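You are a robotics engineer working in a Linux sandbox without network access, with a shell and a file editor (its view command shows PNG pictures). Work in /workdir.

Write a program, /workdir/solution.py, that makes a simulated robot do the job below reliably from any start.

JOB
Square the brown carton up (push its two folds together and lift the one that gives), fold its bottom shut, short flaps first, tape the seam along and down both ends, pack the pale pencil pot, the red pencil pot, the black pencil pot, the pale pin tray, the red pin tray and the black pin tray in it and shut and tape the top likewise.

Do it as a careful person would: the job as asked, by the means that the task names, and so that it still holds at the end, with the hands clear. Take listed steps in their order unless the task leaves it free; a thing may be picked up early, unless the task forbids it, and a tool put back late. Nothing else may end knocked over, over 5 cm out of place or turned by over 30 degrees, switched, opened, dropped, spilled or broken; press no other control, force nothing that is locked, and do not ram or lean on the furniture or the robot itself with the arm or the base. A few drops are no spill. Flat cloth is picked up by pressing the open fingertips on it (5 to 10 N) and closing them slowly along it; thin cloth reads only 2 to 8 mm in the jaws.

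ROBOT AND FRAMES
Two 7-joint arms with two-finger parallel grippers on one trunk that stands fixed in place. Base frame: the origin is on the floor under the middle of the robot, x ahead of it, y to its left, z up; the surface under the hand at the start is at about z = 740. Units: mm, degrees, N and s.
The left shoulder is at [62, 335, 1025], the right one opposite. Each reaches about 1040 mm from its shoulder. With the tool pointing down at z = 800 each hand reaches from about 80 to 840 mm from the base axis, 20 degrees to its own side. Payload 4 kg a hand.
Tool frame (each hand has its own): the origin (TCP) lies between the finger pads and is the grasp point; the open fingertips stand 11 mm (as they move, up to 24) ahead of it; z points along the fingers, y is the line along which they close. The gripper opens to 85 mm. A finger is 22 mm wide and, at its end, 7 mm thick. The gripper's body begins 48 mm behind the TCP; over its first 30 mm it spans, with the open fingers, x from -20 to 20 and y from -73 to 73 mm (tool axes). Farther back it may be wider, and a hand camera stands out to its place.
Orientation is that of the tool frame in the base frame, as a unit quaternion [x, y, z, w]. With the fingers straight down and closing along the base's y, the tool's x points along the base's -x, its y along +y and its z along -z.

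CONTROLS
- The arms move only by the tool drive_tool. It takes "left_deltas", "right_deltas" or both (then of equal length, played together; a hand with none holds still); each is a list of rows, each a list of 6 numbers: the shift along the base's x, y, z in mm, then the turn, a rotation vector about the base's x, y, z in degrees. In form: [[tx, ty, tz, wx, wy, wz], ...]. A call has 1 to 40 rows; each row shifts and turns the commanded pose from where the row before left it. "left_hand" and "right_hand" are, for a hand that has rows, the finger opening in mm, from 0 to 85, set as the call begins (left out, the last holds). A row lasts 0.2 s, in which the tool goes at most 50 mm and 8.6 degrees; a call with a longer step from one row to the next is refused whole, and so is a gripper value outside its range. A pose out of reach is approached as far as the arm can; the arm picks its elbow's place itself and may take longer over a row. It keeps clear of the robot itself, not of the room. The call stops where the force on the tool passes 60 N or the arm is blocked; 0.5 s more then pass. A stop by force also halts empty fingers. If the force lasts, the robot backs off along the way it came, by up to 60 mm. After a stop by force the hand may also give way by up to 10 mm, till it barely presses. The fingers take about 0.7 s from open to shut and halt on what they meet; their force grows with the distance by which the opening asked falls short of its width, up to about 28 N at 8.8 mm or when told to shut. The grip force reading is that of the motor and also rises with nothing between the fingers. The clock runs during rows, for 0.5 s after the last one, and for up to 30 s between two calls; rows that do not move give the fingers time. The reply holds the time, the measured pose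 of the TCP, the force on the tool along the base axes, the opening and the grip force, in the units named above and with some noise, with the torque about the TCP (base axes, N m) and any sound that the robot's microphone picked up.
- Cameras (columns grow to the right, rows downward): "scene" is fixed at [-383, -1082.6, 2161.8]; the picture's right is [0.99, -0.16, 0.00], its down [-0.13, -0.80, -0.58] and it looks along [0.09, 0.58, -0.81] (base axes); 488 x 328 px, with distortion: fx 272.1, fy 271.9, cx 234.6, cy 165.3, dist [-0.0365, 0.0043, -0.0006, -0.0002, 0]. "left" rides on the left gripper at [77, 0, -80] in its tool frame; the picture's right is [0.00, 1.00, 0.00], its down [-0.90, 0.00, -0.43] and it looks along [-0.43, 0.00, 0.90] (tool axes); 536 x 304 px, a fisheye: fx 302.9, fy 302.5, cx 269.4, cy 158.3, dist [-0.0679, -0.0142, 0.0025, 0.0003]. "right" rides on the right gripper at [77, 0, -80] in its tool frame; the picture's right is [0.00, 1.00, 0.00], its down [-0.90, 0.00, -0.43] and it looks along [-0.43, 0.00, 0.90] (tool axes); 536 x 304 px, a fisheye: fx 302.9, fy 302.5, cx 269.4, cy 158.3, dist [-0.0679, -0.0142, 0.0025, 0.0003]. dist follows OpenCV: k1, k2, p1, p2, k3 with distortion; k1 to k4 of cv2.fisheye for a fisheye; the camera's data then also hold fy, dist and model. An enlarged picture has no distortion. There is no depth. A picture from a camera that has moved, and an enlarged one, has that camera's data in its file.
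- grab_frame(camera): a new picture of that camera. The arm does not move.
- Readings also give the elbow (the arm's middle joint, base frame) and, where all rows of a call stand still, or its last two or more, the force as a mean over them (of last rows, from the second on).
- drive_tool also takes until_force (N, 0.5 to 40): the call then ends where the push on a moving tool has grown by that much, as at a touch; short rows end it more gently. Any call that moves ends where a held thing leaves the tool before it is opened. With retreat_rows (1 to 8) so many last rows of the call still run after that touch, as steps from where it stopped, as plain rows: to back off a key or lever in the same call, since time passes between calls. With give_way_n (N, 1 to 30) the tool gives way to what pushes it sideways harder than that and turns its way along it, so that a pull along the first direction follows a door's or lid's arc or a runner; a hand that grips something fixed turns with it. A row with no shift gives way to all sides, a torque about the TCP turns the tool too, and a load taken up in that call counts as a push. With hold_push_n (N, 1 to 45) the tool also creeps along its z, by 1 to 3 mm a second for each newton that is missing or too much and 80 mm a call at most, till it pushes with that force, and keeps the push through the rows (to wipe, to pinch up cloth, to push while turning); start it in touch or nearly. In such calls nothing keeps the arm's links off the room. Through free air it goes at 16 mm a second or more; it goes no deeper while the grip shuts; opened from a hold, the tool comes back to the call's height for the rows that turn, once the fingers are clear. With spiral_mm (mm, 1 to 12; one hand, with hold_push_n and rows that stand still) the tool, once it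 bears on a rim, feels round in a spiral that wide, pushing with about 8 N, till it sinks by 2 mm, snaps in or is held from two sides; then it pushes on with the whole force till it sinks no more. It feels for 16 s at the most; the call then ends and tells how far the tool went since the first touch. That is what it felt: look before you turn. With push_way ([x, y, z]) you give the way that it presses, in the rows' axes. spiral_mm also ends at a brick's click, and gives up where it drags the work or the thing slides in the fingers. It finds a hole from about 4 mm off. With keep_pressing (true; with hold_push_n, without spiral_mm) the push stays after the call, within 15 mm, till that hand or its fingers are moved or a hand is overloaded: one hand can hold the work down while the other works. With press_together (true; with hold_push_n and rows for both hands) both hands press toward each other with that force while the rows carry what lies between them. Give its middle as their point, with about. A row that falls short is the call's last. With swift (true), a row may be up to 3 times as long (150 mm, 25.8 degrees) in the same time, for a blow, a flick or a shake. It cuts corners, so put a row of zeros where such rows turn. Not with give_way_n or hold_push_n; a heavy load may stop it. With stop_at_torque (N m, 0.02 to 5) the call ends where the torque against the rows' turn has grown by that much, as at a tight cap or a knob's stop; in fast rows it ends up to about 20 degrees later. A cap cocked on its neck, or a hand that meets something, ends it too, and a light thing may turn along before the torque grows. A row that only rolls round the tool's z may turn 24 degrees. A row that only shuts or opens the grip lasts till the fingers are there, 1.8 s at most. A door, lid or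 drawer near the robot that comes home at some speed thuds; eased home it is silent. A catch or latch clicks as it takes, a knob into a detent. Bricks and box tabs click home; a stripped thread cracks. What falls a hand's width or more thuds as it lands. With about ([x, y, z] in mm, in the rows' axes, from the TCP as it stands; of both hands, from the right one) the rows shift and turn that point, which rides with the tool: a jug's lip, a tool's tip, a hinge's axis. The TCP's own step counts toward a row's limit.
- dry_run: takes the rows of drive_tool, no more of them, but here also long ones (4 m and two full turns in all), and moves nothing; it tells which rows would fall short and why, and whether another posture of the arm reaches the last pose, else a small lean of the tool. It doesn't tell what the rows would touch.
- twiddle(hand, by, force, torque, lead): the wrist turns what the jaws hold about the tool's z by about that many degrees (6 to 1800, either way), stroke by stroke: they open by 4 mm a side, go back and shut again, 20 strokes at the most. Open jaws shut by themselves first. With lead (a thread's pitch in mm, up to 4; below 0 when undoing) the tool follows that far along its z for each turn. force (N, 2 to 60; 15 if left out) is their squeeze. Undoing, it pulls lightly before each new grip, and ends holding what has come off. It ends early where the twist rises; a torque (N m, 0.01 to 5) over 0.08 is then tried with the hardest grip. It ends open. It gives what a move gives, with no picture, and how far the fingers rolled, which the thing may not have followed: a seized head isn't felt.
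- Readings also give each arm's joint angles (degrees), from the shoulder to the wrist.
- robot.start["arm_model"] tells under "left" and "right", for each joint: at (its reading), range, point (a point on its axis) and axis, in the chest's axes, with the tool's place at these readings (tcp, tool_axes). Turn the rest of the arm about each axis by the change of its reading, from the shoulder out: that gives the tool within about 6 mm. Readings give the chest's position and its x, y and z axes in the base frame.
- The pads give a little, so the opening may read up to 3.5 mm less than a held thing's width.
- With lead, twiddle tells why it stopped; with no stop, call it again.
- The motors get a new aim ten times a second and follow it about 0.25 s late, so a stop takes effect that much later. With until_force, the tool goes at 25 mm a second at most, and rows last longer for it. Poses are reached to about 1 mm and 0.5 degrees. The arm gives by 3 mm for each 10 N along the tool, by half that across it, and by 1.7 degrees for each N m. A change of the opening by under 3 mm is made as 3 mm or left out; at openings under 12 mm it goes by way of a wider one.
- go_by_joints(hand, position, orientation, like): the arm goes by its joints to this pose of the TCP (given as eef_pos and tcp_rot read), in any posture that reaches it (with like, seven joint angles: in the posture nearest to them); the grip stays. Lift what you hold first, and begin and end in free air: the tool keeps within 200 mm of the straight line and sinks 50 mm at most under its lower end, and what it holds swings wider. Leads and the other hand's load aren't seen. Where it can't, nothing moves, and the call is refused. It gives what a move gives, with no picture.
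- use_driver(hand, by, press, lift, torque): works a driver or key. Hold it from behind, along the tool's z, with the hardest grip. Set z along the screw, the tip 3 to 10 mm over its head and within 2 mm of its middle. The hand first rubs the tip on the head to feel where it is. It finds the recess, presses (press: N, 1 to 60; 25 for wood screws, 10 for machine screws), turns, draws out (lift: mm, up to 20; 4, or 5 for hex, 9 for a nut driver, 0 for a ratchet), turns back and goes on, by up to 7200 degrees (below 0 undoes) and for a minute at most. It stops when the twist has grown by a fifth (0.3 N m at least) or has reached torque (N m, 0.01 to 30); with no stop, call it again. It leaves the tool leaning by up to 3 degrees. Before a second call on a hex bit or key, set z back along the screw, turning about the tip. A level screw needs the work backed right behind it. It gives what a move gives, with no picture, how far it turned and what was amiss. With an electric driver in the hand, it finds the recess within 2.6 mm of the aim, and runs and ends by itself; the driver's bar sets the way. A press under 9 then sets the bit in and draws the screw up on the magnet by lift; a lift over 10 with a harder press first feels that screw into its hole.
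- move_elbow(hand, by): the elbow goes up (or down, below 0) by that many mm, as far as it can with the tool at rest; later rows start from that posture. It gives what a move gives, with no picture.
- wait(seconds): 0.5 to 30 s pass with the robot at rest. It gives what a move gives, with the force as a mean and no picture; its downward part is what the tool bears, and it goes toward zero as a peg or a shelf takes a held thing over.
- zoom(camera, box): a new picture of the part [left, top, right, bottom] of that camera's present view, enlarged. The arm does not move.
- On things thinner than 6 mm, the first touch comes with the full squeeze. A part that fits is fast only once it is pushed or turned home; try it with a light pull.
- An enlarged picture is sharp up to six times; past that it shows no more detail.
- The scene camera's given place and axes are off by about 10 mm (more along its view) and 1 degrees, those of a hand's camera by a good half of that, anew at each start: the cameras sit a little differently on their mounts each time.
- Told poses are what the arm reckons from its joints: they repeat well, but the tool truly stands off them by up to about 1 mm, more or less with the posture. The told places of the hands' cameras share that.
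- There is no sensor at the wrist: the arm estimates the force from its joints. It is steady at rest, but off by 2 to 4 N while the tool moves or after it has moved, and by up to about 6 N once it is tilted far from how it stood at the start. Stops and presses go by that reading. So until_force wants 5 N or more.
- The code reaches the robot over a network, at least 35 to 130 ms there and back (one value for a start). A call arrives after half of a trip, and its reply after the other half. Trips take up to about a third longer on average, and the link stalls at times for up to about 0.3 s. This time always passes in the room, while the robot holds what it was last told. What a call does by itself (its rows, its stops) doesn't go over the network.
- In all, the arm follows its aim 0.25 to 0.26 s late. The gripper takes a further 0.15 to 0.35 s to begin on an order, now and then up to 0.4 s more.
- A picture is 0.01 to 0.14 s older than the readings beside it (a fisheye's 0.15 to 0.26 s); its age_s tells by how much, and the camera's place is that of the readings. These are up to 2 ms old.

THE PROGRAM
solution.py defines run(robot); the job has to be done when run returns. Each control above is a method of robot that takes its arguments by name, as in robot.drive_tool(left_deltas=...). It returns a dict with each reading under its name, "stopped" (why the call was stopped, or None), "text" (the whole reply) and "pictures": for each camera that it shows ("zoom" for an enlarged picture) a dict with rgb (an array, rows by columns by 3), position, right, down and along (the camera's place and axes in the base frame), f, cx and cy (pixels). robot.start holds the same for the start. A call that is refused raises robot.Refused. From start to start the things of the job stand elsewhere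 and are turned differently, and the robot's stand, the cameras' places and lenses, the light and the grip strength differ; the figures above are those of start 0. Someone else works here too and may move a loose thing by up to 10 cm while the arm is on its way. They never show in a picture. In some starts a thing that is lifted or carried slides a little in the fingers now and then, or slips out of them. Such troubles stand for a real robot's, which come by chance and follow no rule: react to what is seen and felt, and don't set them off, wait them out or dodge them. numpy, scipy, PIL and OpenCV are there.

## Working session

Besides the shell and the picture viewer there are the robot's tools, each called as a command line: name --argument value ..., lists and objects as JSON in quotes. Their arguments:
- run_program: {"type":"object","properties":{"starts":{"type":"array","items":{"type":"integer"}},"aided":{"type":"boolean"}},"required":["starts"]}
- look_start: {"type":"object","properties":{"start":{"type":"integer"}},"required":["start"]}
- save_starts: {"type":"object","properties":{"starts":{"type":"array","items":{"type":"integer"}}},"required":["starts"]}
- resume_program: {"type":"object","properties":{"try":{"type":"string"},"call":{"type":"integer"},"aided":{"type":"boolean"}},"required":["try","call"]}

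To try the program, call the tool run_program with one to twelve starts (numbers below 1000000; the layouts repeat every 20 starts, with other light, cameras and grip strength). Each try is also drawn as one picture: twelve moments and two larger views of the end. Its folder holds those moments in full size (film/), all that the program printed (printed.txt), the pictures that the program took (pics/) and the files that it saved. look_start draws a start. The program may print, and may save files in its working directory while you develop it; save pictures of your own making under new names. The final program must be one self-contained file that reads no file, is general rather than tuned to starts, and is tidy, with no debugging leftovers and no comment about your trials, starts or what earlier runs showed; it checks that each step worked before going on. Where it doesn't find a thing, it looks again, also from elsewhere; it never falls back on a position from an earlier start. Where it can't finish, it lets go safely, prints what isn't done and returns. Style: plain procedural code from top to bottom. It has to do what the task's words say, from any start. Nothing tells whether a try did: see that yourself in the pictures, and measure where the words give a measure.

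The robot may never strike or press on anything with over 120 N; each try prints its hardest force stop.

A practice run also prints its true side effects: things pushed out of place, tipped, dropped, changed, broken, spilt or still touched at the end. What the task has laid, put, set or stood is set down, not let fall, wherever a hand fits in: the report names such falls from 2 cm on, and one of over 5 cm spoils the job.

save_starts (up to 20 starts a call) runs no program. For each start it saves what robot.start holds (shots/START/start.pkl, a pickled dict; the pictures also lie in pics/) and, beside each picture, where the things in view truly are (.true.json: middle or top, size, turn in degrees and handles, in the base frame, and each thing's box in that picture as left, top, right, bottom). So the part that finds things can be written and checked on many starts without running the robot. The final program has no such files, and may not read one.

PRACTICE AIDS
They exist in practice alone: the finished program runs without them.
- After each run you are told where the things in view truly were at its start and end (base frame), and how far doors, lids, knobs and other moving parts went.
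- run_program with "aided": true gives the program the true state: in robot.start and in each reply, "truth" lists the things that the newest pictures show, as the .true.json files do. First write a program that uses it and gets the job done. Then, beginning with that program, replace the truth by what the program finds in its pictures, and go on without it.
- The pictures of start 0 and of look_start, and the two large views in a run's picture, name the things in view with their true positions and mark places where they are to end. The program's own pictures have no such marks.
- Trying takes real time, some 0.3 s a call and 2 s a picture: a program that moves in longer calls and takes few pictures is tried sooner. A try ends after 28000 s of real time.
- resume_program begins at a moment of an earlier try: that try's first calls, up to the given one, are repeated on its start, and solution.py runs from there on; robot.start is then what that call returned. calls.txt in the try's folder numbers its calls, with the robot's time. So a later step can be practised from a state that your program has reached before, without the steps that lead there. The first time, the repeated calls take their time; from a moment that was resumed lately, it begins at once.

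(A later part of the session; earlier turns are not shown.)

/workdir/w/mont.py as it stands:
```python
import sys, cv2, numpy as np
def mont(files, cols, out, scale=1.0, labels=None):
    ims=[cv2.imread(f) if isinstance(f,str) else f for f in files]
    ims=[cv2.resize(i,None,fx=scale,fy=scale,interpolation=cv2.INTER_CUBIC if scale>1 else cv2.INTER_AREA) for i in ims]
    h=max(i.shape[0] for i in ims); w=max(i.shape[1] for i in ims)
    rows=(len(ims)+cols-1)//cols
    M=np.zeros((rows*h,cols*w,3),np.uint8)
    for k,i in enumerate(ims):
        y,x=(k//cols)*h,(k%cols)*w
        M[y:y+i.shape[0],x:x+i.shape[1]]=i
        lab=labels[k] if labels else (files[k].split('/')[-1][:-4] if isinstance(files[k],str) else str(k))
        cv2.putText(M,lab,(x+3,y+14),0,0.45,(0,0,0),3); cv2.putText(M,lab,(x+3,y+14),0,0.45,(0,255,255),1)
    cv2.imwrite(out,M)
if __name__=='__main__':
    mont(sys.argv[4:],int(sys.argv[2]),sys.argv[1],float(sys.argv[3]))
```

View /workdir/w/m.png

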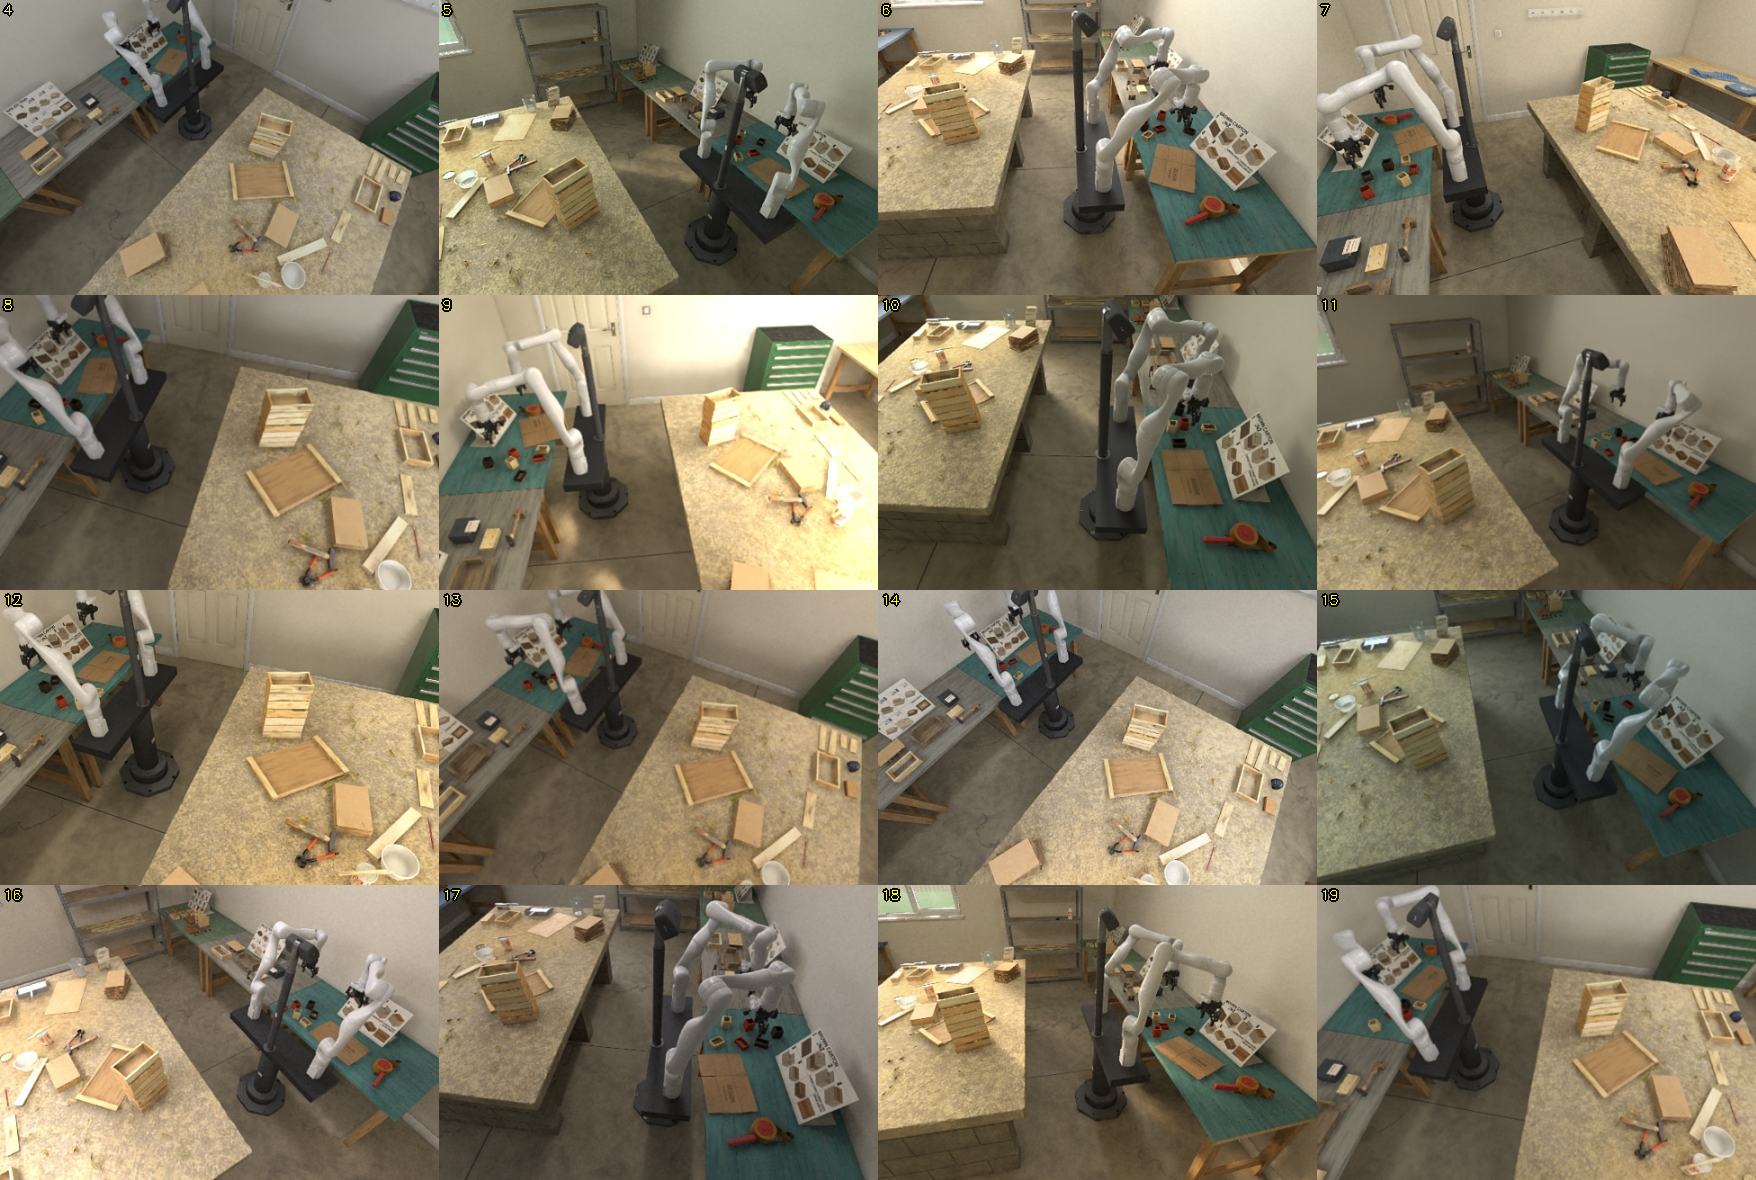

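View /workdir/w/m2.png

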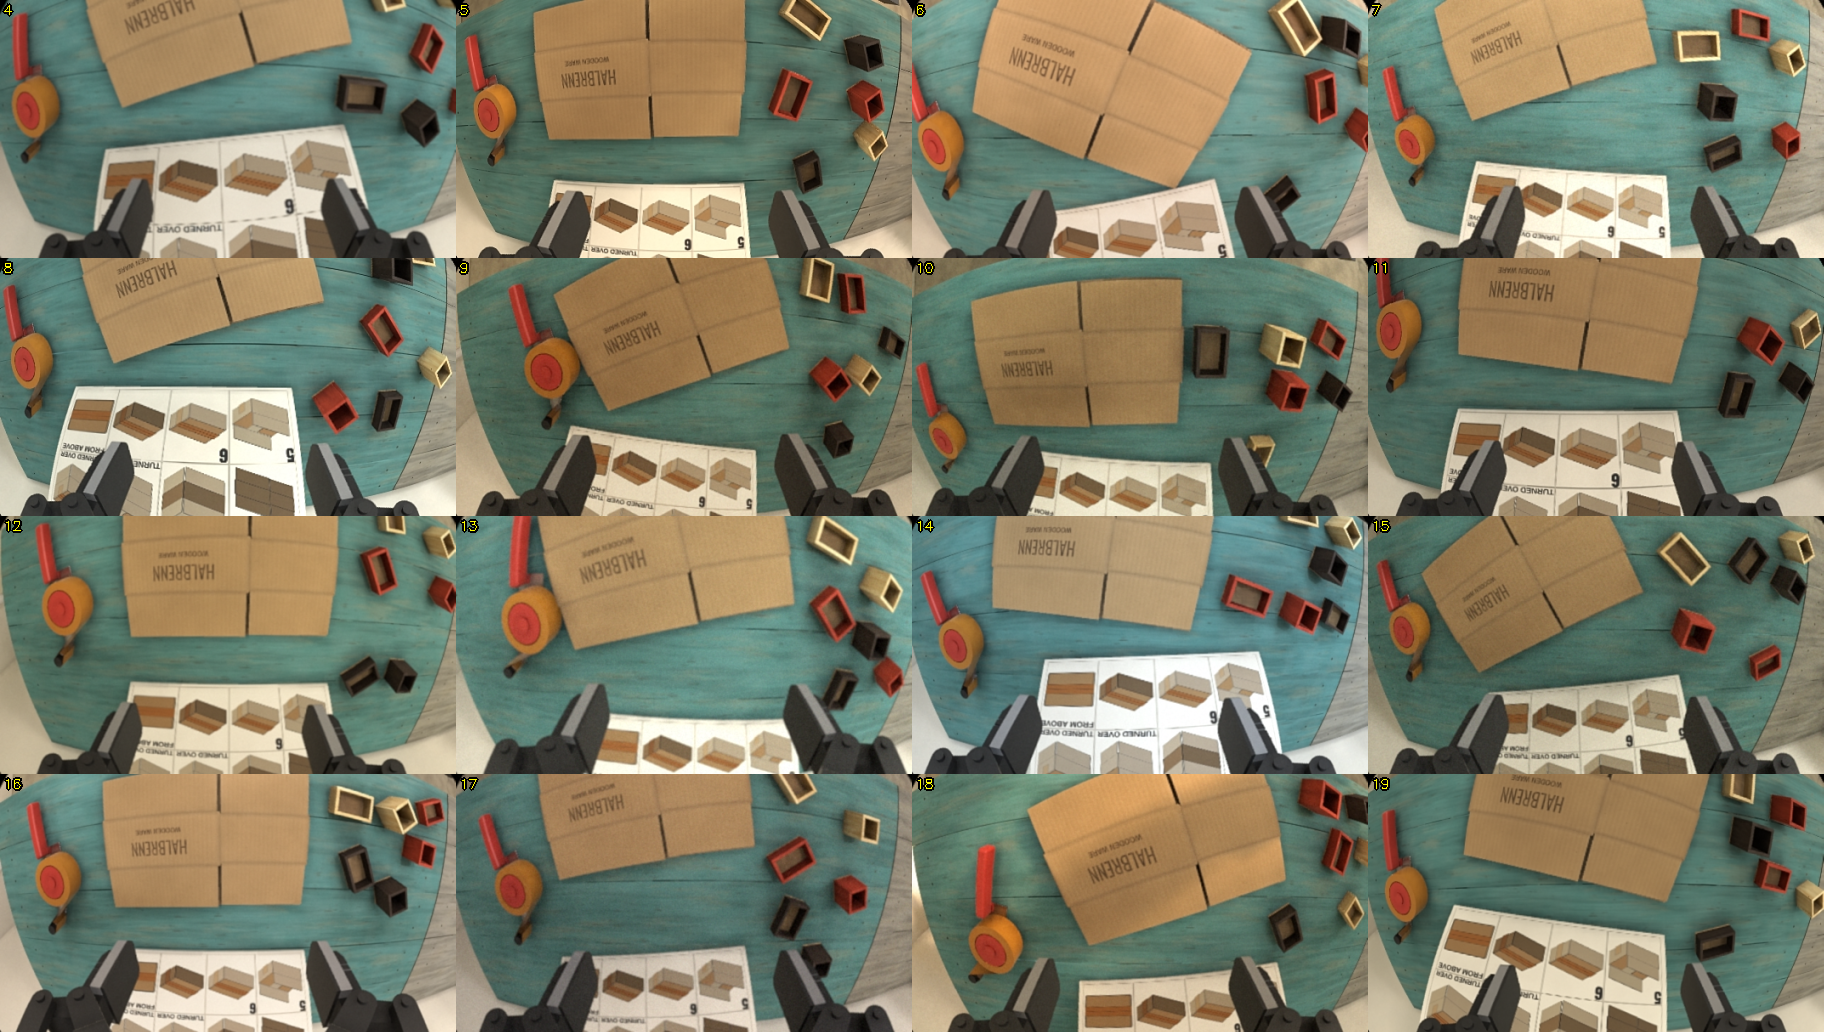

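```bash
cd /workdir; python3 - <<'E'
import json,pickle
for i in range(20):
    d=pickle.load(open(f'/workdir/shots/{i}/start.pkl','rb'))
    p=d['pictures']
    print(i,d['left_eef_pos'],d['right_eef_pos'],d['chest position'], d['left_joint angles'], d['right_joint angles'], p['left']['f'], p['left']['rgb'].shape)
    for c in ('scene','right','left'):
        for th in json.load(open(f'/workdir/shots/{i}/pics/000_{c}.true.json'))['things']:
            if not any(k in th['name'] for k in ('carton','pot','tray')) and i<5: print('    ',c,th)
print(json.dumps(json.load(open('/workdir/shots/3/pics/000_scene.true.json'))['things']))
E
```

```text
0 [454.9, 68.7, 1067.0] [419.7, -345.7, 1073.4] [0.1, -0.0, 1024.9] [21.1, 24.0, -19.6, 73.7, 7.9, 83.7, 140.0] [116.6, -37.7, 77.5, 95.5, 36.7, 93.2, 140.2] 302.9 (304, 536, 3)
1 [425.5, 174.7, 1106.4] [479.0, -257.1, 1018.4] [0.0, 0.0, 1024.8] [0.1, 13.7, -30.0, 81.7, 6.8, 86.5, 150.2] [-32.9, 33.3, -70.2, 89.3, 31.7, 79.9, 140.0] 302.9 (304, 536, 3)
2 [451.2, 89.4, 1079.1] [464.0, -282.9, 1081.3] [0.0, -0.0, 1024.8] [18.3, 21.9, -20.2, 74.6, 7.5, 84.9, 141.9] [-40.4, 31.2, -78.7, 83.3, 30.4, 89.9, 143.4] 302.9 (304, 536, 3)
3 [480.9, 253.3, 1024.0] [501.1, -210.5, 1049.2] [-0.1, 0.1, 1024.8] [-12.9, 20.8, -32.6, 88.6, 11.5, 73.8, 158.7] [-15.7, 28.2, -50.1, 79.1, 21.4, 82.4, 146.1] 302.9 (304, 536, 3)
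     scene {'name': 'leaflet', 'centre': [707.0, -235.0, 873.0], 'size': [420.0, 193.0, 265.0], 'yaw': -90.0, 'tilt': 0, 'foot_top_z': [740.0, 1005.0], 'box': [390, 146, 472, 244]}
     right {'name': 'leaflet', 'centre': [707.0, -235.0, 873.0], 'size': [420.0, 193.0, 265.0], 'yaw': -90.0, 'tilt': 0, 'foot_top_z': [740.0, 1005.0], 'box': [74, 159, 412, 366]}
     left {'name': 'leaflet', 'centre': [707.0, -235.0, 873.0], 'size': [420.0, 193.0, 265.0], 'yaw': -90.0, 'tilt': 0, 'foot_top_z': [740.0, 1005.0], 'box': [-38, 171, 158, 392]}
4 [462.6, 285.9, 1070.4] [529.6, -119.6, 1029.0] [0.0, 0.0, 1024.9] [-36.2, 23.6, -62.9, 85.6, 21.2, 83.5, 153.0] [3.3, 34.1, -38.6, 69.8, 20.5, 82.7, 140.7] 302.9 (304, 536, 3)
     scene {'name': 'leaflet', 'centre': [732.0, -130.0, 873.0], 'size': [420.0, 193.0, 265.0], 'yaw': -83.0, 'tilt': 0, 'foot_top_z': [740.0, 1005.0], 'box': [139, 23, 187, 71]}
     right {'name': 'leaflet', 'centre': [732.0, -130.0, 873.0], 'size': [420.0, 193.0, 265.0], 'yaw': -83.0, 'tilt': 0, 'foot_top_z': [740.0, 1005.0], 'box': [69, 148, 485, 369]}
     left {'name': 'leaflet', 'centre': [732.0, -130.0, 873.0], 'size': [420.0, 193.0, 265.0], 'yaw': -83.0, 'tilt': 0, 'foot_top_z': [740.0, 1005.0], 'box': [-27, 168, 190, 373]}
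5 [426.8, 337.3, 1107.5] [372.7, -49.9, 1092.2] [-0.0, 0.1, 1024.9] [-56.6, 26.8, -86.2, 85.8, 26.9, 91.9, 151.9] [36.4, 15.0, -7.3, 80.6, 1.9, 84.6, 136.5] 302.9 (304, 536, 3)
6 [512.9, 337.9, 1064.6] [524.0, -143.9, 1015.5] [-0.1, -0.1, 1024.8] [37.7, 27.8, 63.6, 80.3, -24.8, 86.8, -155.6] [0.1, 32.4, -37.9, 74.9, 19.6, 79.2, 142.8] 302.9 (304, 536, 3)
7 [512.6, 391.3, 1030.2] [450.5, -93.7, 1106.6] [-0.1, 0.1, 1024.8] [14.5, 22.7, 33.4, 83.9, -12.6, 77.1, -160.4] [17.6, 21.2, -21.1, 70.6, 7.5, 89.5, 142.5] 302.9 (304, 536, 3)
8 [434.9, 151.1, 1092.2] [490.1, -236.8, 1070.0] [0.1, 0.0, 1024.7] [-2.7, 18.1, -39.7, 80.6, 11.6, 85.3, 143.4] [-27.4, 31.6, -68.2, 79.2, 29.2, 88.1, 141.5] 302.9 (304, 536, 3)
9 [508.5, 348.3, 1081.8] [440.9, -128.7, 1107.1] [-0.0, 0.0, 1024.8] [32.4, 23.9, 54.8, 78.3, -19.4, 87.4, -159.2] [6.3, 18.9, -31.6, 75.3, 9.8, 88.5, 143.1] 302.9 (304, 536, 3)
10 [483.6, 355.6, 1030.6] [375.4, -24.6, 1064.4] [0.0, -0.1, 1024.7] [26.9, 19.4, 42.4, 90.3, -13.3, 75.5, -162.7] [41.3, 18.0, -3.7, 81.5, 1.2, 80.6, 135.0] 302.9 (304, 536, 3)
11 [435.8, 147.9, 1082.1] [467.3, -277.5, 1051.4] [-0.0, 0.1, 1024.9] [-4.3, 19.5, -43.1, 81.7, 13.3, 84.0, 141.4] [-39.8, 35.2, -81.4, 87.3, 34.9, 87.2, 138.4] 302.9 (304, 536, 3)
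12 [501.3, 209.5, 1048.1] [459.1, -292.8, 1091.3] [0.1, 0.1, 1024.8] [-11.1, 26.0, -41.6, 79.3, 17.1, 81.0, 149.7] [-42.7, 29.9, -79.5, 83.0, 29.5, 90.7, 145.4] 302.9 (304, 536, 3)
13 [444.7, 378.0, 1109.3] [445.1, -113.6, 1039.4] [-0.0, -0.0, 1024.7] [37.3, 13.6, 58.2, 85.0, -11.5, 87.7, -159.4] [5.5, 22.7, -35.0, 83.7, 13.0, 77.8, 138.7] 302.9 (304, 536, 3)
14 [481.5, 250.5, 1075.8] [420.0, -186.7, 1086.4] [-0.1, 0.1, 1024.8] [-4.2, 17.7, -20.8, 81.0, 6.3, 82.5, 163.5] [-14.4, 15.5, -47.4, 86.2, 11.4, 83.2, 146.9] 302.9 (304, 536, 3)
15 [446.3, 110.8, 1055.5] [421.2, -184.9, 1105.4] [0.0, -0.1, 1024.8] [1.4, 24.2, -43.1, 80.9, 16.4, 81.3, 135.6] [-15.5, 15.9, -50.1, 82.9, 12.2, 86.8, 145.8] 302.9 (304, 536, 3)
16 [481.9, 252.2, 1042.4] [418.2, -189.7, 1105.1] [0.1, -0.0, 1024.7] [-5.3, 18.7, -21.7, 86.1, 7.0, 76.5, 162.9] [-17.2, 15.5, -51.1, 83.5, 11.9, 86.6, 146.6] 302.9 (304, 536, 3)
17 [434.4, 150.5, 1086.4] [430.7, -161.0, 1106.7] [-0.1, -0.2, 1024.9] [-13.8, 23.7, -59.9, 81.2, 20.4, 86.6, 134.9] [0.4, 15.6, -32.7, 79.7, 8.4, 87.2, 147.3] 302.9 (304, 536, 3)
18 [527.6, 131.3, 1019.2] [485.2, -397.4, 1046.8] [0.1, 0.1, 1024.9] [2.0, 33.2, -37.7, 72.8, 20.0, 80.3, 141.7] [29.5, 22.7, 56.9, 87.3, -19.1, 80.3, -151.4] 302.9 (304, 536, 3)
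19 [454.6, 67.1, 1067.6] [453.3, -299.7, 1068.8] [-0.1, 0.1, 1024.8] [21.3, 24.1, -19.7, 73.4, 7.9, 83.9, 139.8] [-45.7, 33.7, -85.0, 87.5, 33.7, 89.3, 141.2] 302.9 (304, 536, 3)
[{"name": "brown carton", "centre": [373.0, -155.0, 742.0], "size": [220.0, 96.0, 4.0], "yaw": -90.0, "tilt": 0, "foot_top_z": [740.0, 743.0]}, {"name": "pale pencil pot", "centre": [572.0, 179.0, 775.0], "size": [52.0, 52.0, 70.0], "yaw": -32.0, "tilt": 0, "foot_top_z": [740.0, 810.0], "box": [367, 146, 382, 161]}, {"name": "brown carton inside", "top": [331.0, -155.0, 823.0], "size": [208.0, 148.0], "yaw": -90.0}, {"name": "red pencil pot", "centre": [383.0, 103.0, 775.0], "size": [52.0, 52.0, 70.0], "yaw": -168.0, "tilt": 0, "foot_top_z": [740.0, 810.0]}, {"name": "black pencil pot", "centre": [235.0, 185.0, 775.0], "size": [52.0, 52.0, 70.0], "yaw": 3.0, "tilt": 0, "foot_top_z": [740.0, 810.0], "box": [313, 145, 325, 159]}, {"name": "pale pin tray", "centre": [545.0, -47.0, 757.0], "size": [80.0, 52.0, 34.0], "yaw": -80.0, "tilt": 0, "foot_top_z": [740.0, 774.0], "box": [372, 175, 389, 189]}, {"name": "red pin tray", "centre": [345.0, 256.0, 757.0], "size": [80.0, 52.0, 34.0], "yaw": 152.0, "tilt": 0, "foot_top_z": [740.0, 774.0], "box": [327, 140, 342, 151]}, {"name": "black pin tray", "centre": [581.0, 64.0, 757.0], "size": [80.0, 52.0, 34.0], "yaw": 144.0, "tilt": 0, "foot_top_z": [740.0, 774.0], "box": [372, 161, 389, 176]}, {"name": "leaflet", "centre": [707.0, -235.0, 873.0], "size": [420.0, 193.0, 265.0], "yaw": -90.0, "tilt": 0, "foot_top_z": [740.0, 1005.0], "box": [390, 146, 472, 244]}, {"name": "brown carton front top flap", "centre": [462.0, -155.0, 742.0], "handles": [[494.0, -155.0, 742.0]], "moves": "turns", "axis": [0.0, -1.0, 0.0], "pivot": [421.0, -155.0, 742.0], "now": 0.0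, "shut_open": [90.0, 0.0]}, {"name": "brown carton left top flap", "centre": [458.0, -125.0, 748.0], "handles": [[490.0, -125.0, 748.0]], "moves": "turns", "axis": [0.0, 1.0, -0.03], "pivot": [417.0, -125.0, 748.0], "now": 0.0, "shut_open": [90.0, 0.0], "box": [357, 183, 379, 204]}, {"name": "brown carton back top flap", "centre": [462.0, -315.0, 751.0], "handles": [[494.0, -315.0, 751.0]], "moves": "turns", "axis": [0.0, 1.0, 0.0], "pivot": [421.0, -315.0, 751.0], "now": 0.0, "shut_open": [90.0, 0.0], "box": [365, 204, 393, 238]}, {"name": "brown carton left wall", "centre": [373.0, -125.0, 748.0], "moves": "turns", "axis": [-1.0, 0.0, 0.0], "pivot": [373.0, -205.0, 749.0], "now": 2.0, "shut_open": [90.0, 0.0], "box": [341, 182, 364, 204]}, {"name": "brown carton back wall", "centre": [373.0, -315.0, 751.0], "moves": "turns", "axis": [-1.0, 0.0, 0.0], "pivot": [373.0, -425.0, 749.0], "now": 178.0, "shut_open": [90.0, 0.0], "box": [347, 203, 377, 239]}, {"name": "brown carton left bottom flap", "centre": [288.0, -125.0, 748.0], "handles": [[256.0, -150.0, 749.0]], "moves": "turns", "axis": [0.0, -1.0, 0.03], "pivot": [329.0, -125.0, 748.0], "now": 0.0, "shut_open": [90.0, 0.0], "box": [327, 182, 347, 203]}, {"name": "brown carton front bottom flap", "centre": [284.0, -155.0, 742.0], "handles": [[252.0, -119.0, 742.0]], "moves": "turns", "axis": [0.0, 1.0, 0.0], "pivot": [325.0, -155.0, 742.0], "now": 0.0, "shut_open": [90.0, 0.0], "box": [326, 183, 346, 212]}]
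```

```bash
cd /workdir; cat > w/lib0.py <<'E'
import numpy as np, cv2, pickle, json
from scipy.spatial.transform import Rotation as Rot

class S: pass
def init(robot):
    S.robot = robot; S.last = robot.start
    S.cmd = {h: (np.array(robot.start[h+'_eef_pos'], float), Rot.from_quat(robot.start[h+'_tcp_rot']).as_matrix()) for h in ('left','right')}
    S.n = 0
def unit(v):
    v = np.array(v, float); return v/np.linalg.norm(v)
def frame(z, y):
    z = unit(z); y = np.array(y, float); y = unit(y - z*(y@z)); return np.column_stack([np.cross(y, z), y, z])
def rv(axis, deg): return Rot.from_rotvec(unit(axis)*np.radians(deg)).as_matrix()
DOWN = frame([0,0,-1],[0,1,0])
def pose(h): return np.array(S.last[h+'_eef_pos'], float), Rot.from_quat(S.last[h+'_tcp_rot']).as_matrix()
def show(tag=''):
    r = S.last
    print(tag, 't', r['time'], 'stopped', r['stopped'])
    for h in ('left','right'):
        print('   ', h, r[h+'_eef_pos'], r[h+'_tcp_rot'], 'F', r[h+'_force'], 'gap', r[h+'_finger_gap'], r[h+'_grasp_force'], r[h+'_joint angles'])
def move(h, p, R=None, grip=None, step=45., ang=8., **kw):
    p0, R0 = pose(h)
    p = np.array(p, float); R = R0 if R is None else R
    w = Rot.from_matrix(R@R0.T).as_rotvec(degrees=True)
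    n = int(max(1, np.ceil(np.linalg.norm(p-p0)/step), np.ceil(np.linalg.norm(w)/ang)))
    rows = [list((p-p0)/n)+list(w/n)]*n
    for i in range(0, n, 40):
        a = {h+'_deltas': rows[i:i+40]}
        if grip is not None: a[h+'_hand'] = grip
        S.last = S.robot.drive_tool(**a, **kw)
    return S.last
def grab(cam, name):
    r = S.robot.grab_frame(camera=cam); p = r['pictures'][cam]
    pickle.dump((p, r.get('truth')), open(name+'.pkl','wb')); cv2.imwrite(name+'.png', p['rgb'][:,:,::-1]); return p
def zoom(cam, box, name):
    r = S.robot.zoom(camera=cam, box=box); p = r['pictures']['zoom']
    pickle.dump((p, r.get('truth')), open(name+'.pkl','wb')); cv2.imwrite(name+'.png', p['rgb'][:,:,::-1]); return p
E
cat > w/e1.py <<'E'
def run(robot):
    init(robot)
    print([k for k in robot.start], dir(robot))
    move('left', [450, 250, 1100])
    r = move('right', [480, -235, 1000], rv([0,1,0], -35)@DOWN)
    print(r['text']); print(r.keys(), r['pictures'].keys())
    grab('right', 'leaf')
    zoom('right', [60,0,476,260], 'leafz')
    zoom('right', [60,0,276,130], 'leafz1')
    zoom('right', [260,0,476,130], 'leafz2')
    zoom('right', [60,120,276,250], 'leafz3')
    zoom('right', [260,120,476,250], 'leafz4')
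    move('right', [400, -560, 1000], DOWN)
    grab('right', 'gun')
    zoom('right', [118,0,418,220], 'gunz')
    zoom('scene', [340,220,440,280], 'gunsc')
    show()
E
cat w/lib0.py w/e1.py > solution.py
```

```text
(no output)
```

run_program --starts '[3]' --aided true

```text
start 3: the program ran to its end; ended at 7 s after 12 calls; force stops 0; side effects: none; picture: runs/002_start3/film.png
truly, at the start (base frame, mm): brown carton middle [373.0, -155.0, 742.0], turned -90.0 degrees; pale pencil pot middle [572.0, 179.0, 775.0], turned -32.0 degrees; brown carton inside top [331.0, -155.0, 823.0], turned -90.0 degrees; red pencil pot middle [383.0, 103.0, 775.0], turned -168.0 degrees; black pencil pot middle [235.0, 185.0, 775.0], turned 3.0 degrees; pale pin tray middle [545.0, -47.0, 757.0], turned -80.0 degrees; red pin tray middle [345.0, 256.0, 757.0], turned 152.0 degrees; black pin tray middle [581.0, 64.0, 757.0], turned 144.0 degrees; leaflet middle [707.0, -235.0, 873.0], turned -90.0 degrees; brown carton front top flap middle [462.0, -155.0, 742.0], turned to 0.0 degrees (shut 90.0, open 0.0); brown carton left top flap middle [458.0, -125.0, 748.0], turned to 0.0 degrees (shut 90.0, open 0.0); brown carton back top flap middle [462.0, -315.0, 751.0], turned to 0.0 degrees (shut 90.0, open 0.0); brown carton left wall middle [373.0, -125.0, 748.0], turned to 2.0 degrees (shut 90.0, open 0.0); brown carton back wall middle [373.0, -315.0, 751.0], turned to 178.0 degrees (shut 90.0, open 0.0); brown carton left bottom flap middle [288.0, -125.0, 748.0], turned to 0.0 degrees (shut 90.0, open 0.0); brown carton front bottom flap middle [284.0, -155.0, 742.0], turned to 0.0 degrees (shut 90.0, open 0.0)
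truly, at the end (base frame, mm): brown carton middle [373.0, -155.0, 742.0], turned -90.0 degrees; pale pencil pot middle [572.0, 179.0, 775.0], turned -32.0 degrees; brown carton inside top [331.0, -155.0, 823.0], turned -90.0 degrees; red pencil pot middle [383.0, 103.0, 775.0], turned -168.0 degrees; black pencil pot middle [235.0, 185.0, 775.0], turned 3.0 degrees; pale pin tray middle [545.0, -47.0, 757.0], turned -80.0 degrees; red pin tray middle [345.0, 256.0, 757.0], turned 152.0 degrees; black pin tray middle [581.0, 64.0, 757.0], turned 144.0 degrees; red tape gun middle [392.0, -571.0, 769.0], turned 10.0 degrees; brown carton right wall middle [373.0, -345.0, 745.0], turned to 2.0 degrees (shut 90.0, open 0.0); brown carton right top flap middle [458.0, -345.0, 745.0], turned to -0.0 degrees (shut 90.0, open 0.0); brown carton back wall middle [373.0, -315.0, 751.0], turned to 178.0 degrees (shut 90.0, open 0.0); brown carton right bottom flap middle [288.0, -345.0, 745.0], turned to -0.0 degrees (shut 90.0, open 0.0); brown carton back top flap middle [462.0, -315.0, 751.0], turned to 0.0 degrees (shut 90.0, open 0.0); brown carton back bottom flap middle [284.0, -315.0, 751.0], turned to 0.0 degrees (shut 90.0, open 0.0)
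truly, parts that move: brown carton front top flap turns from 90 (shut) to 0 (open) degrees: 0 at the start, 0 to 0 on the way, 0 at the end; brown carton left top flap turns from 90 (shut) to 0 (open) degrees: 0 at the start, 0 to 0 on the way, 0 at the end; brown carton back top flap turns from 90 (shut) to 0 (open) degrees: 0 at the start, 0 to 0 on the way, 0 at the end; brown carton left wall turns from 90 (shut) to 0 (open) degrees: 2 at the start, 2 to 2 on the way, 2 at the end; brown carton back wall turns from 90 (shut) to 0 (open) degrees: 178 at the start, 178 to 178 on the way, 178 at the end; brown carton left bottom flap turns from 90 (shut) to 0 (open) degrees: 0 at the start, 0 to 0 on the way, 0 at the end; brown carton front bottom flap turns from 90 (shut) to 0 (open) degrees: 0 at the start, 0 to 0 on the way, 0 at the end; brown carton back bottom flap turns from 90 (shut) to 0 (open) degrees: 0 at the start, 0 to 0 on the way, 0 at the end
['stopped', 'text', 'time', 'left_eef_pos', 'left_tcp_rot', 'left_force', 'left_wrist_torque', 'left_finger_gap', 'left_grasp_force', 'left_joint angles', 'left_elbow', 'right_eef_pos', 'right_tcp_rot', 'right_force', 'right_wrist_torque', 'right_finger_gap', 'right_grasp_force', 'right_joint angles', 'right_elbow', 'chest position', 'chest axes', 'truth', 'pictures', 'arm_model'] ['Refused', '__class__', '__delattr__', '__dict__', '__dir__', '__doc__', '__eq__', '__firstlineno__', '__format__', '__ge__', '__getattr__', '__getattribute__', '__getstate__', '__gt__', '__hash__', '__init__', '__init_subclass__', '__le__', '__lt__', '__module__', '__ne__', '__new__', '__reduce__', '__reduce_ex__', '__repr__', '__setattr__', '__sizeof__', '__static_attributes__', '__str__', '__subclasshook__', '__weakref__', '_answer',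 '_n', 'start']
time: 2.6
left_eef_pos: [450.4, 250.1, 1100.0]
left_tcp_rot: [-0.001, 1.0, 0.0, 0.001]
left_force: [0.1, 1.9, -1.1]
left_wrist_torque: [-0.27, -0.05, 0.04]
left_finger_gap: 85.1
left_grasp_force: 0.0
left_joint angles: [-14.2, 14.5, -34.0, 82.5, 8.1, 85.4, 160.4]
left_elbow: [157.0, 361.1, 1432.9]
right_eef_pos: [480.6, -234.9, 1000.7]
right_tcp_rot: [0.001, 0.954, -0.003, 0.301]
right_force: [1.0, -2.2, -1.5]
right_wrist_torque: [0.23, -0.05, 0.19]
right_finger_gap: 85.1
right_grasp_force: 0.0
right_joint angles: [-33.0, 5.5, -57.5, 124.4, 43.9, 26.2, 121.4]
right_elbow: [85.0, -356.1, 1444.0]
right joints allow a turn about the tool's z of: [300.0, -80.0]
chest position: [-0.1, 0.1, 1024.8]
chest axes: [[1.0, 0.0, 0.0], [0.0, 1.0, 0.0], [0.0, 0.0, 1.0]]
dict_keys(['stopped', 'text', 'time', 'left_eef_pos', 'left_tcp_rot', 'left_force', 'left_wrist_torque', 'left_finger_gap', 'left_grasp_force', 'left_joint angles', 'left_elbow', 'right_eef_pos', 'right_tcp_rot', 'right_force', 'right_wrist_torque', 'right_finger_gap', 'right_grasp_force', 'right_joint angles', 'right_elbow', "right joints allow a turn about the tool's z of", 'chest position', 'chest axes', 'truth', 'pictures']) dict_keys([])
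 t 6.3 stopped None
    left [450.4, 250.0, 1100.0] [-0.001, 1.0, 0.0, 0.001] F [0.1, 0.8, -0.3] gap 85.1 0.1 [-14.3, 14.4, -34.0, 82.5, 8.1, 85.4, 160.4]
    right [399.5, -559.8, 999.8] [0.0, 1.0, 0.007, 0.005] F [1.7, -1.0, 0.8] gap 85.1 0.2 [-82.3, 45.9, -89.7, 94.3, 45.3, 86.1, 169.4]
```

```bash
cd /workdir; ls -R runs/002_start3 | head -60; cat runs/002_start3/calls.txt; ls
```

```text
runs/002_start3:
calls.txt
film
film.png
gun.pkl
gun.png
gunsc.pkl
gunsc.png
gunz.pkl
gunz.png
leaf.pkl
leaf.png
leafz.pkl
leafz.png
leafz1.pkl
leafz1.png
leafz2.pkl
leafz2.png
leafz3.pkl
leafz3.png
leafz4.pkl
leafz4.png
pics
printed.txt
solution.py

runs/002_start3/film:
00_0s.png
01_0s.png
02_0s.png
03_6s.png
04_6s.png
05_6s.png
06_6s.png
07_6s.png
08_6s.png
09_7s.png
10_7s.png
11_7s.png

runs/002_start3/pics:
000_left.json
000_left.png
000_right.json
000_right.png
000_scene.json
000_scene.png
003_right.json
003_right.png
004_zoom.json
004_zoom.png
005_zoom.json
005_zoom.png
006_zoom.json
006_zoom.png
007_zoom.json
007_zoom.png
008_zoom.json
008_zoom.png
011_right.json
1 1.0 s drive_tool
2 2.6 s drive_tool
3 2.8 s grab_frame
4 2.9 s zoom
5 3.1 s zoom
6 3.2 s zoom
7 3.4 s zoom
8 3.6 s zoom
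9 6.3 s drive_tool
10 6.4 s grab_frame
11 6.5 s zoom
12 6.7 s zoom
pics
runs
shots
solution.py
start0
w
```

```bash
cd /workdir/runs/002_start3; python3 -c "
import cv2,numpy as np
a=cv2.imread('leafz.png'); print(a.shape)
cv2.imwrite('/workdir/w/m.png', cv2.rotate(a,cv2.ROTATE_180))
import sys; sys.path.insert(0,'/workdir/w')
from mont import mont
mont(['gun.png','gunz.png','gunsc.png','leaf.png'],2,'/workdir/w/m2.png')
"; cat pics/004_zoom.json
```

```text
(536, 536, 3)
{"position": [372.0, -234.4, 1022.8], "right": [0.0046, 1.0, -0.0033], "down": [0.4938, 0.0005, 0.8696], "along": [0.8696, -0.0057, -0.4937], "f": 253.8, "cx": 271.1, "cy": 312.3, "age_s": 0.191}
```

View /workdir/w/m.png

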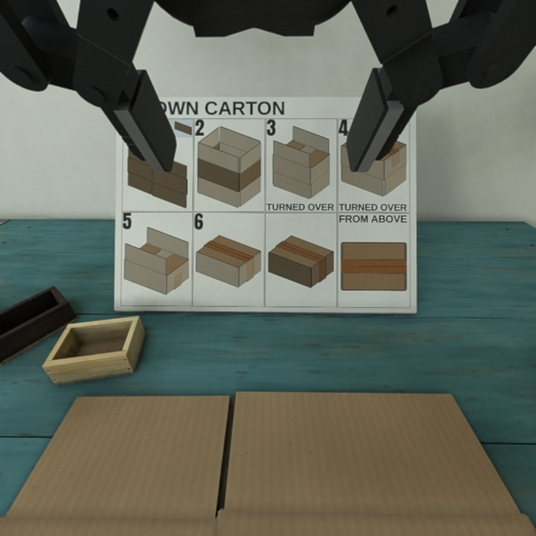

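View /workdir/w/m2.png

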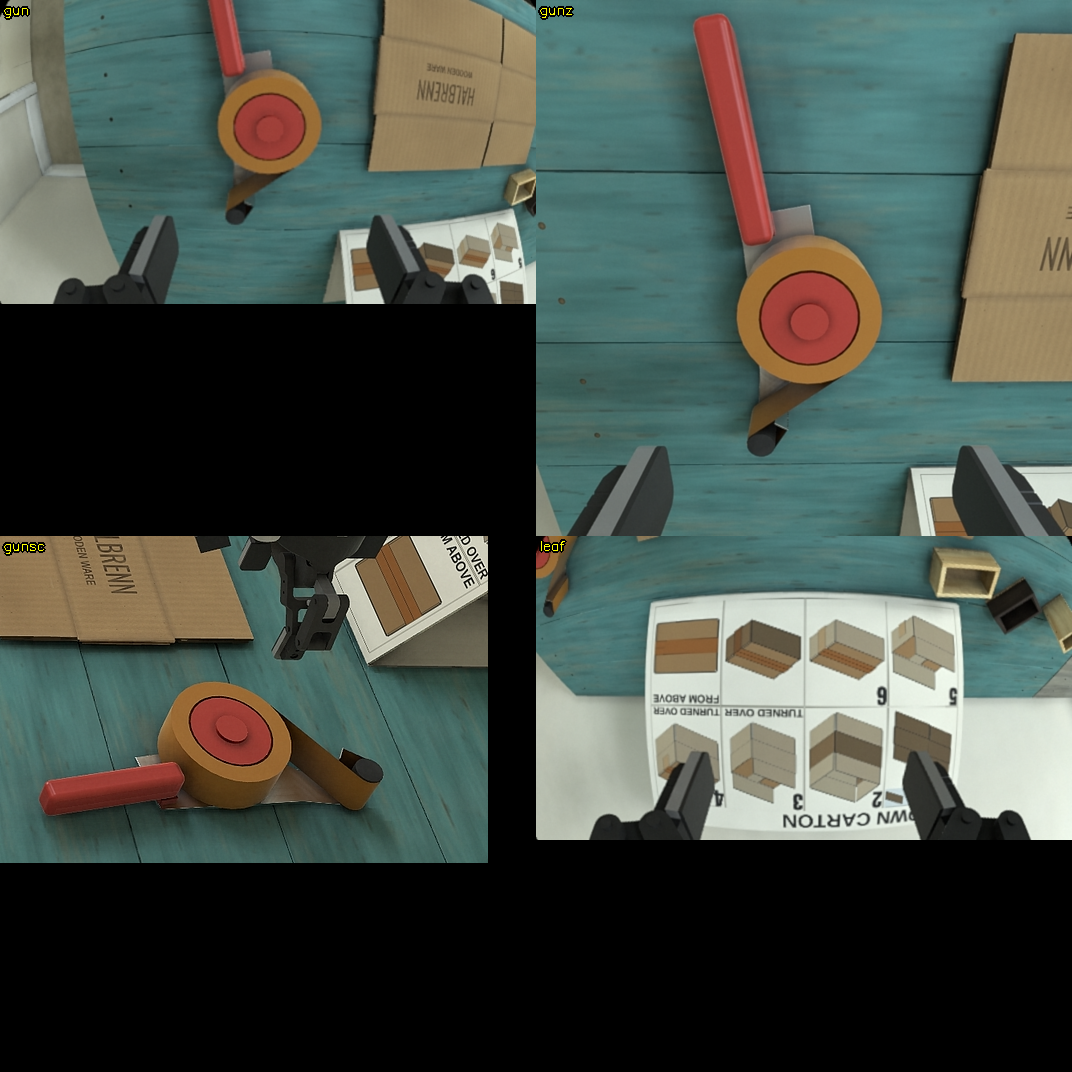

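View /workdir/runs/002_start3/film.png

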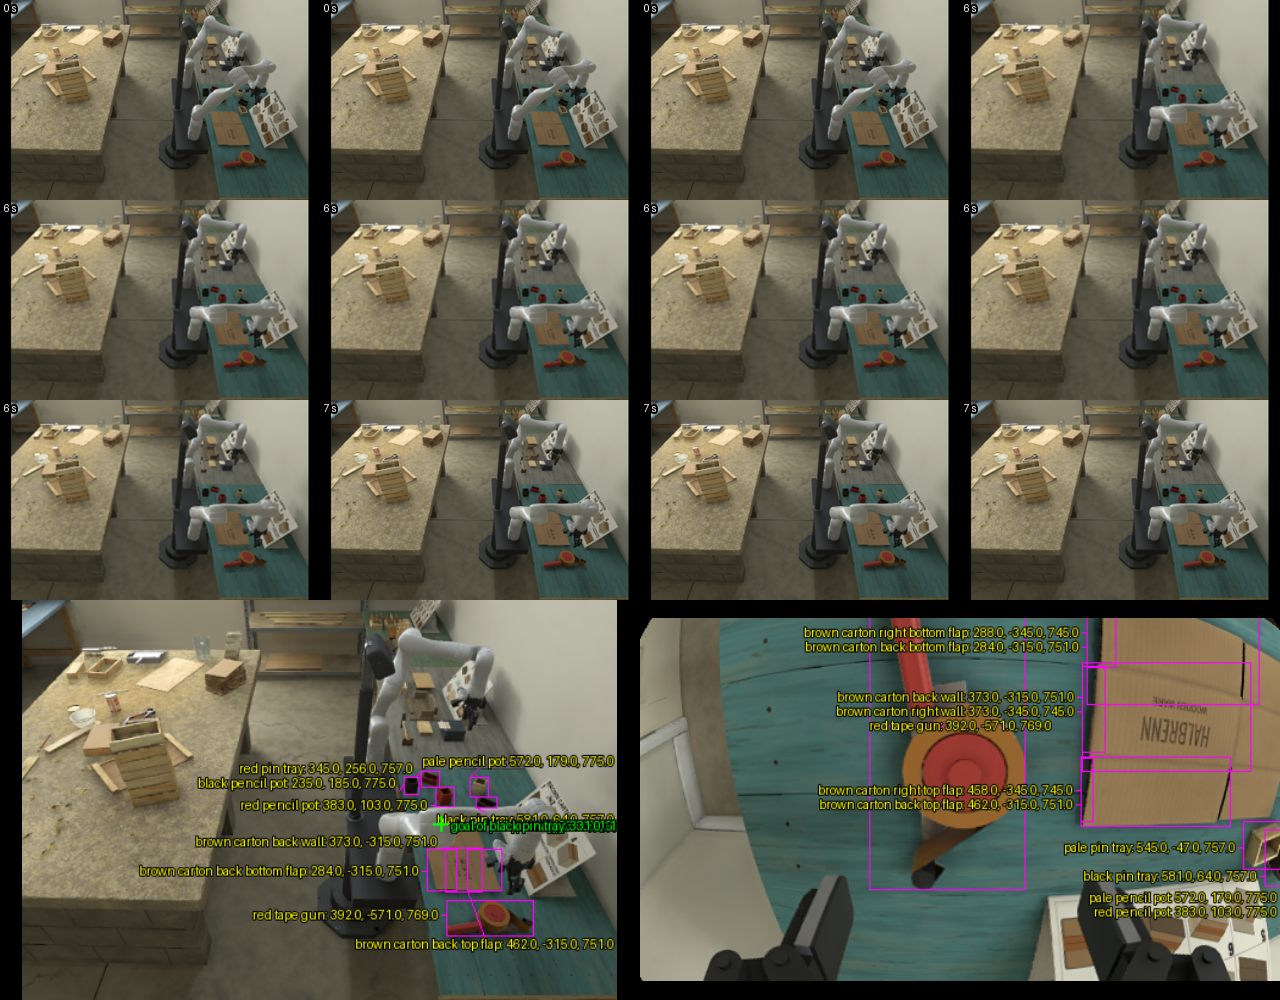

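```bash
cd /workdir; cat >> w/lib0.py <<'E'
CAM_P = np.array([77.,0,-80]); CAM_R = np.array([[0,1,0],[-0.9027,0,-0.4302],[-0.4302,0,0.9027]]).T
def cam_pose(eye, target, up=(0,0,1), flip=False):
    """tool pose putting the camera at eye looking at target"""
    al = unit(np.array(target,float)-eye); up = np.array(up,float)
    dn = unit(up - al*(up@al)) * (-1 if flip else 1)
    C = np.column_stack([np.cross(dn, al), dn, al]); R = C@CAM_R.T
    return np.array(eye,float) - R@CAM_P, R
def zoom_at(cam, X, half, name):
    r = S.robot.grab_frame(camera=cam); p = r['pictures'][cam]
    d = np.array(X,float)-p['position']; x,y,z = d@p['right'], d@p['down'], d@p['along']
    if p['model']=='fisheye':
        rr = np.hypot(x,y); th = np.arctan2(rr,z); k = p['dist']; td = th*(1+k[0]*th**2+k[1]*th**4)
        u, v = p['cx']+p['f']*td*x/rr, p['cy']+p['f']*td*y/rr
    else: u, v = p['cx']+p['f']*x/z, p['cy']+p['f']*y/z
    h = half*p['f']/np.linalg.norm(d)
    H,W = p['rgb'].shape[:2]
    return zoom(cam, [int(max(0,u-h)),int(max(0,v-h)),int(min(W,u+h)),int(min(H,v+h))], name), r.get('truth')
E
cat > w/e1.py <<'E'
def run(robot):
    init(robot)
    move('left', [450, 250, 1100])
    move('right', *cam_pose([380,-235,1080],[680,-235,940]))
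    for k,(y,z) in enumerate([(-100,940),(-235,940),(-370,940),(-100,810),(-235,810),(-370,810)]):
        zoom_at('right', [610+(z-740)*0.7,y,z], 80, f'leaf{k}')
    move('right', [400, -560, 1000], DOWN)
    _, t = zoom_at('right', [392,-571,769], 170, 'g0'); print([x for x in t if 'gun' in x['name']] if isinstance(t,list) else t)
    nose = [535,-572,770]
    move('right', *cam_pose([530,-572,1000],nose,up=(1,0,0)))
    zoom_at('right', nose, 45, 'g1')
    move('right', *cam_pose([400,-572,1050],[400,-572,770],up=(1,0,0)))
    zoom_at('right', [392,-571,769], 170, 'g2')
    move('right', *cam_pose([500,-380,900],nose))
    zoom_at('right', nose, 55, 'g3')
    zoom_at('right', [392,-571,769], 170, 'g4')
    move('right', [400, -560, 1000], DOWN)
    move('right', *cam_pose([500,-740,900],nose))
    zoom_at('right', nose, 55, 'g5')
    zoom_at('right', [392,-571,769], 170, 'g6')
    show()
E
cat w/lib0.py w/e1.py > solution.py
```

```text
(no output)
```

run_program --starts '[3]' --aided true

```text
start 3: the program ran to its end; ended at 23 s after 34 calls; force stops 0; side effects: none; picture: runs/003_start3/film.png
truly, at the start (base frame, mm): brown carton middle [373.0, -155.0, 742.0], turned -90.0 degrees; pale pencil pot middle [572.0, 179.0, 775.0], turned -32.0 degrees; brown carton inside top [331.0, -155.0, 823.0], turned -90.0 degrees; red pencil pot middle [383.0, 103.0, 775.0], turned -168.0 degrees; black pencil pot middle [235.0, 185.0, 775.0], turned 3.0 degrees; pale pin tray middle [545.0, -47.0, 757.0], turned -80.0 degrees; red pin tray middle [345.0, 256.0, 757.0], turned 152.0 degrees; black pin tray middle [581.0, 64.0, 757.0], turned 144.0 degrees; leaflet middle [707.0, -235.0, 873.0], turned -90.0 degrees; brown carton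 front top flap middle [462.0, -155.0, 742.0], turned to 0.0 degrees (shut 90.0, open 0.0); brown carton left top flap middle [458.0, -125.0, 748.0], turned to 0.0 degrees (shut 90.0, open 0.0); brown carton back top flap middle [462.0, -315.0, 751.0], turned to 0.0 degrees (shut 90.0, open 0.0); brown carton left wall middle [373.0, -125.0, 748.0], turned to 2.0 degrees (shut 90.0, open 0.0); brown carton back wall middle [373.0, -315.0, 751.0], turned to 178.0 degrees (shut 90.0, open 0.0); brown carton left bottom flap middle [288.0, -125.0, 748.0], turned to 0.0 degrees (shut 90.0, open 0.0); brown carton front bottom flap middle [284.0, -155.0, 742.0], turned to 0.0 degrees (shut 90.0, open 0.0)
truly, at the end (base frame, mm): brown carton middle [373.0, -155.0, 742.0], turned -90.0 degrees; pale pencil pot middle [572.0, 179.0, 775.0], turned -32.0 degrees; brown carton inside top [331.0, -155.0, 823.0], turned -90.0 degrees; red pencil pot middle [383.0, 103.0, 775.0], turned -168.0 degrees; black pencil pot middle [235.0, 185.0, 775.0], turned 3.0 degrees; pale pin tray middle [545.0, -47.0, 757.0], turned -80.0 degrees; red pin tray middle [345.0, 256.0, 757.0], turned 152.0 degrees; black pin tray middle [581.0, 64.0, 757.0], turned 144.0 degrees; red tape gun middle [392.0, -571.0, 769.0], turned 10.0 degrees; brown carton right top flap middle [458.0, -345.0, 745.0], turned to -0.0 degrees (shut 90.0, open 0.0); brown carton right wall middle [373.0, -345.0, 745.0], turned to 2.0 degrees (shut 90.0, open 0.0); brown carton back top flap middle [462.0, -315.0, 751.0], turned to 0.0 degrees (shut 90.0, open 0.0); brown carton back wall middle [373.0, -315.0, 751.0], turned to 178.0 degrees (shut 90.0, open 0.0); brown carton right bottom flap middle [288.0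, -345.0, 745.0], turned to -0.0 degrees (shut 90.0, open 0.0); brown carton back bottom flap middle [284.0, -315.0, 751.0], turned to 0.0 degrees (shut 90.0, open 0.0)
truly, parts that move: brown carton front top flap turns from 90 (shut) to 0 (open) degrees: 0 at the start, 0 to 0 on the way, 0 at the end; brown carton left top flap turns from 90 (shut) to 0 (open) degrees: 0 at the start, 0 to 0 on the way, 0 at the end; brown carton back top flap turns from 90 (shut) to 0 (open) degrees: 0 at the start, 0 to 0 on the way, 0 at the end; brown carton left wall turns from 90 (shut) to 0 (open) degrees: 2 at the start, 2 to 2 on the way, 2 at the end; brown carton back wall turns from 90 (shut) to 0 (open) degrees: 178 at the start, 178 to 178 on the way, 178 at the end; brown carton left bottom flap turns from 90 (shut) to 0 (open) degrees: 0 at the start, 0 to 0 on the way, 0 at the end; brown carton front bottom flap turns from 90 (shut) to 0 (open) degrees: 0 at the start, 0 to 0 on the way, 0 at the end; brown carton back bottom flap turns from 90 (shut) to 0 (open) degrees: 0 at the start, 0 to 0 on the way, 0 at the end
[{'name': 'red tape gun', 'centre': [392.0, -571.0, 769.0], 'size': [307.0, 125.0, 58.0], 'yaw': 10.0, 'tilt': 0, 'foot_top_z': [740.0, 798.0], 'handles': [[303.0, -604.0, 769.0]]}]
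 t 22.5 stopped None
    left [450.1, 249.8, 1100.2] [0.0, 1.0, 0.0, 0.001] F [-0.1, -0.5, -0.4] gap 85.1 0.1 [-14.3, 14.4, -34.0, 82.5, 8.0, 85.4, 160.4]
    right [436.7, -583.0, 957.5] [-0.199, 0.977, 0.046, 0.062] F [-0.4, -3.0, -0.2] gap 85.1 0.0 [105.5, -83.8, 53.3, 94.8, 75.1, 117.4, 175.1]
```

```bash
cd /workdir/runs/003_start3; python3 -c "
import cv2,numpy as np
import sys; sys.path.insert(0,'/workdir/w')
from mont import mont
mont([cv2.rotate(cv2.imread(f'leaf{k}.png'),cv2.ROTATE_180) for k in range(6)],3,'/workdir/w/m.png')
mont([cv2.rotate(cv2.imread(f'g{k}.png'),cv2.ROTATE_180) for k in range(1,7)],3,'/workdir/w/m2.png')
"
```

```text
(no output)
```

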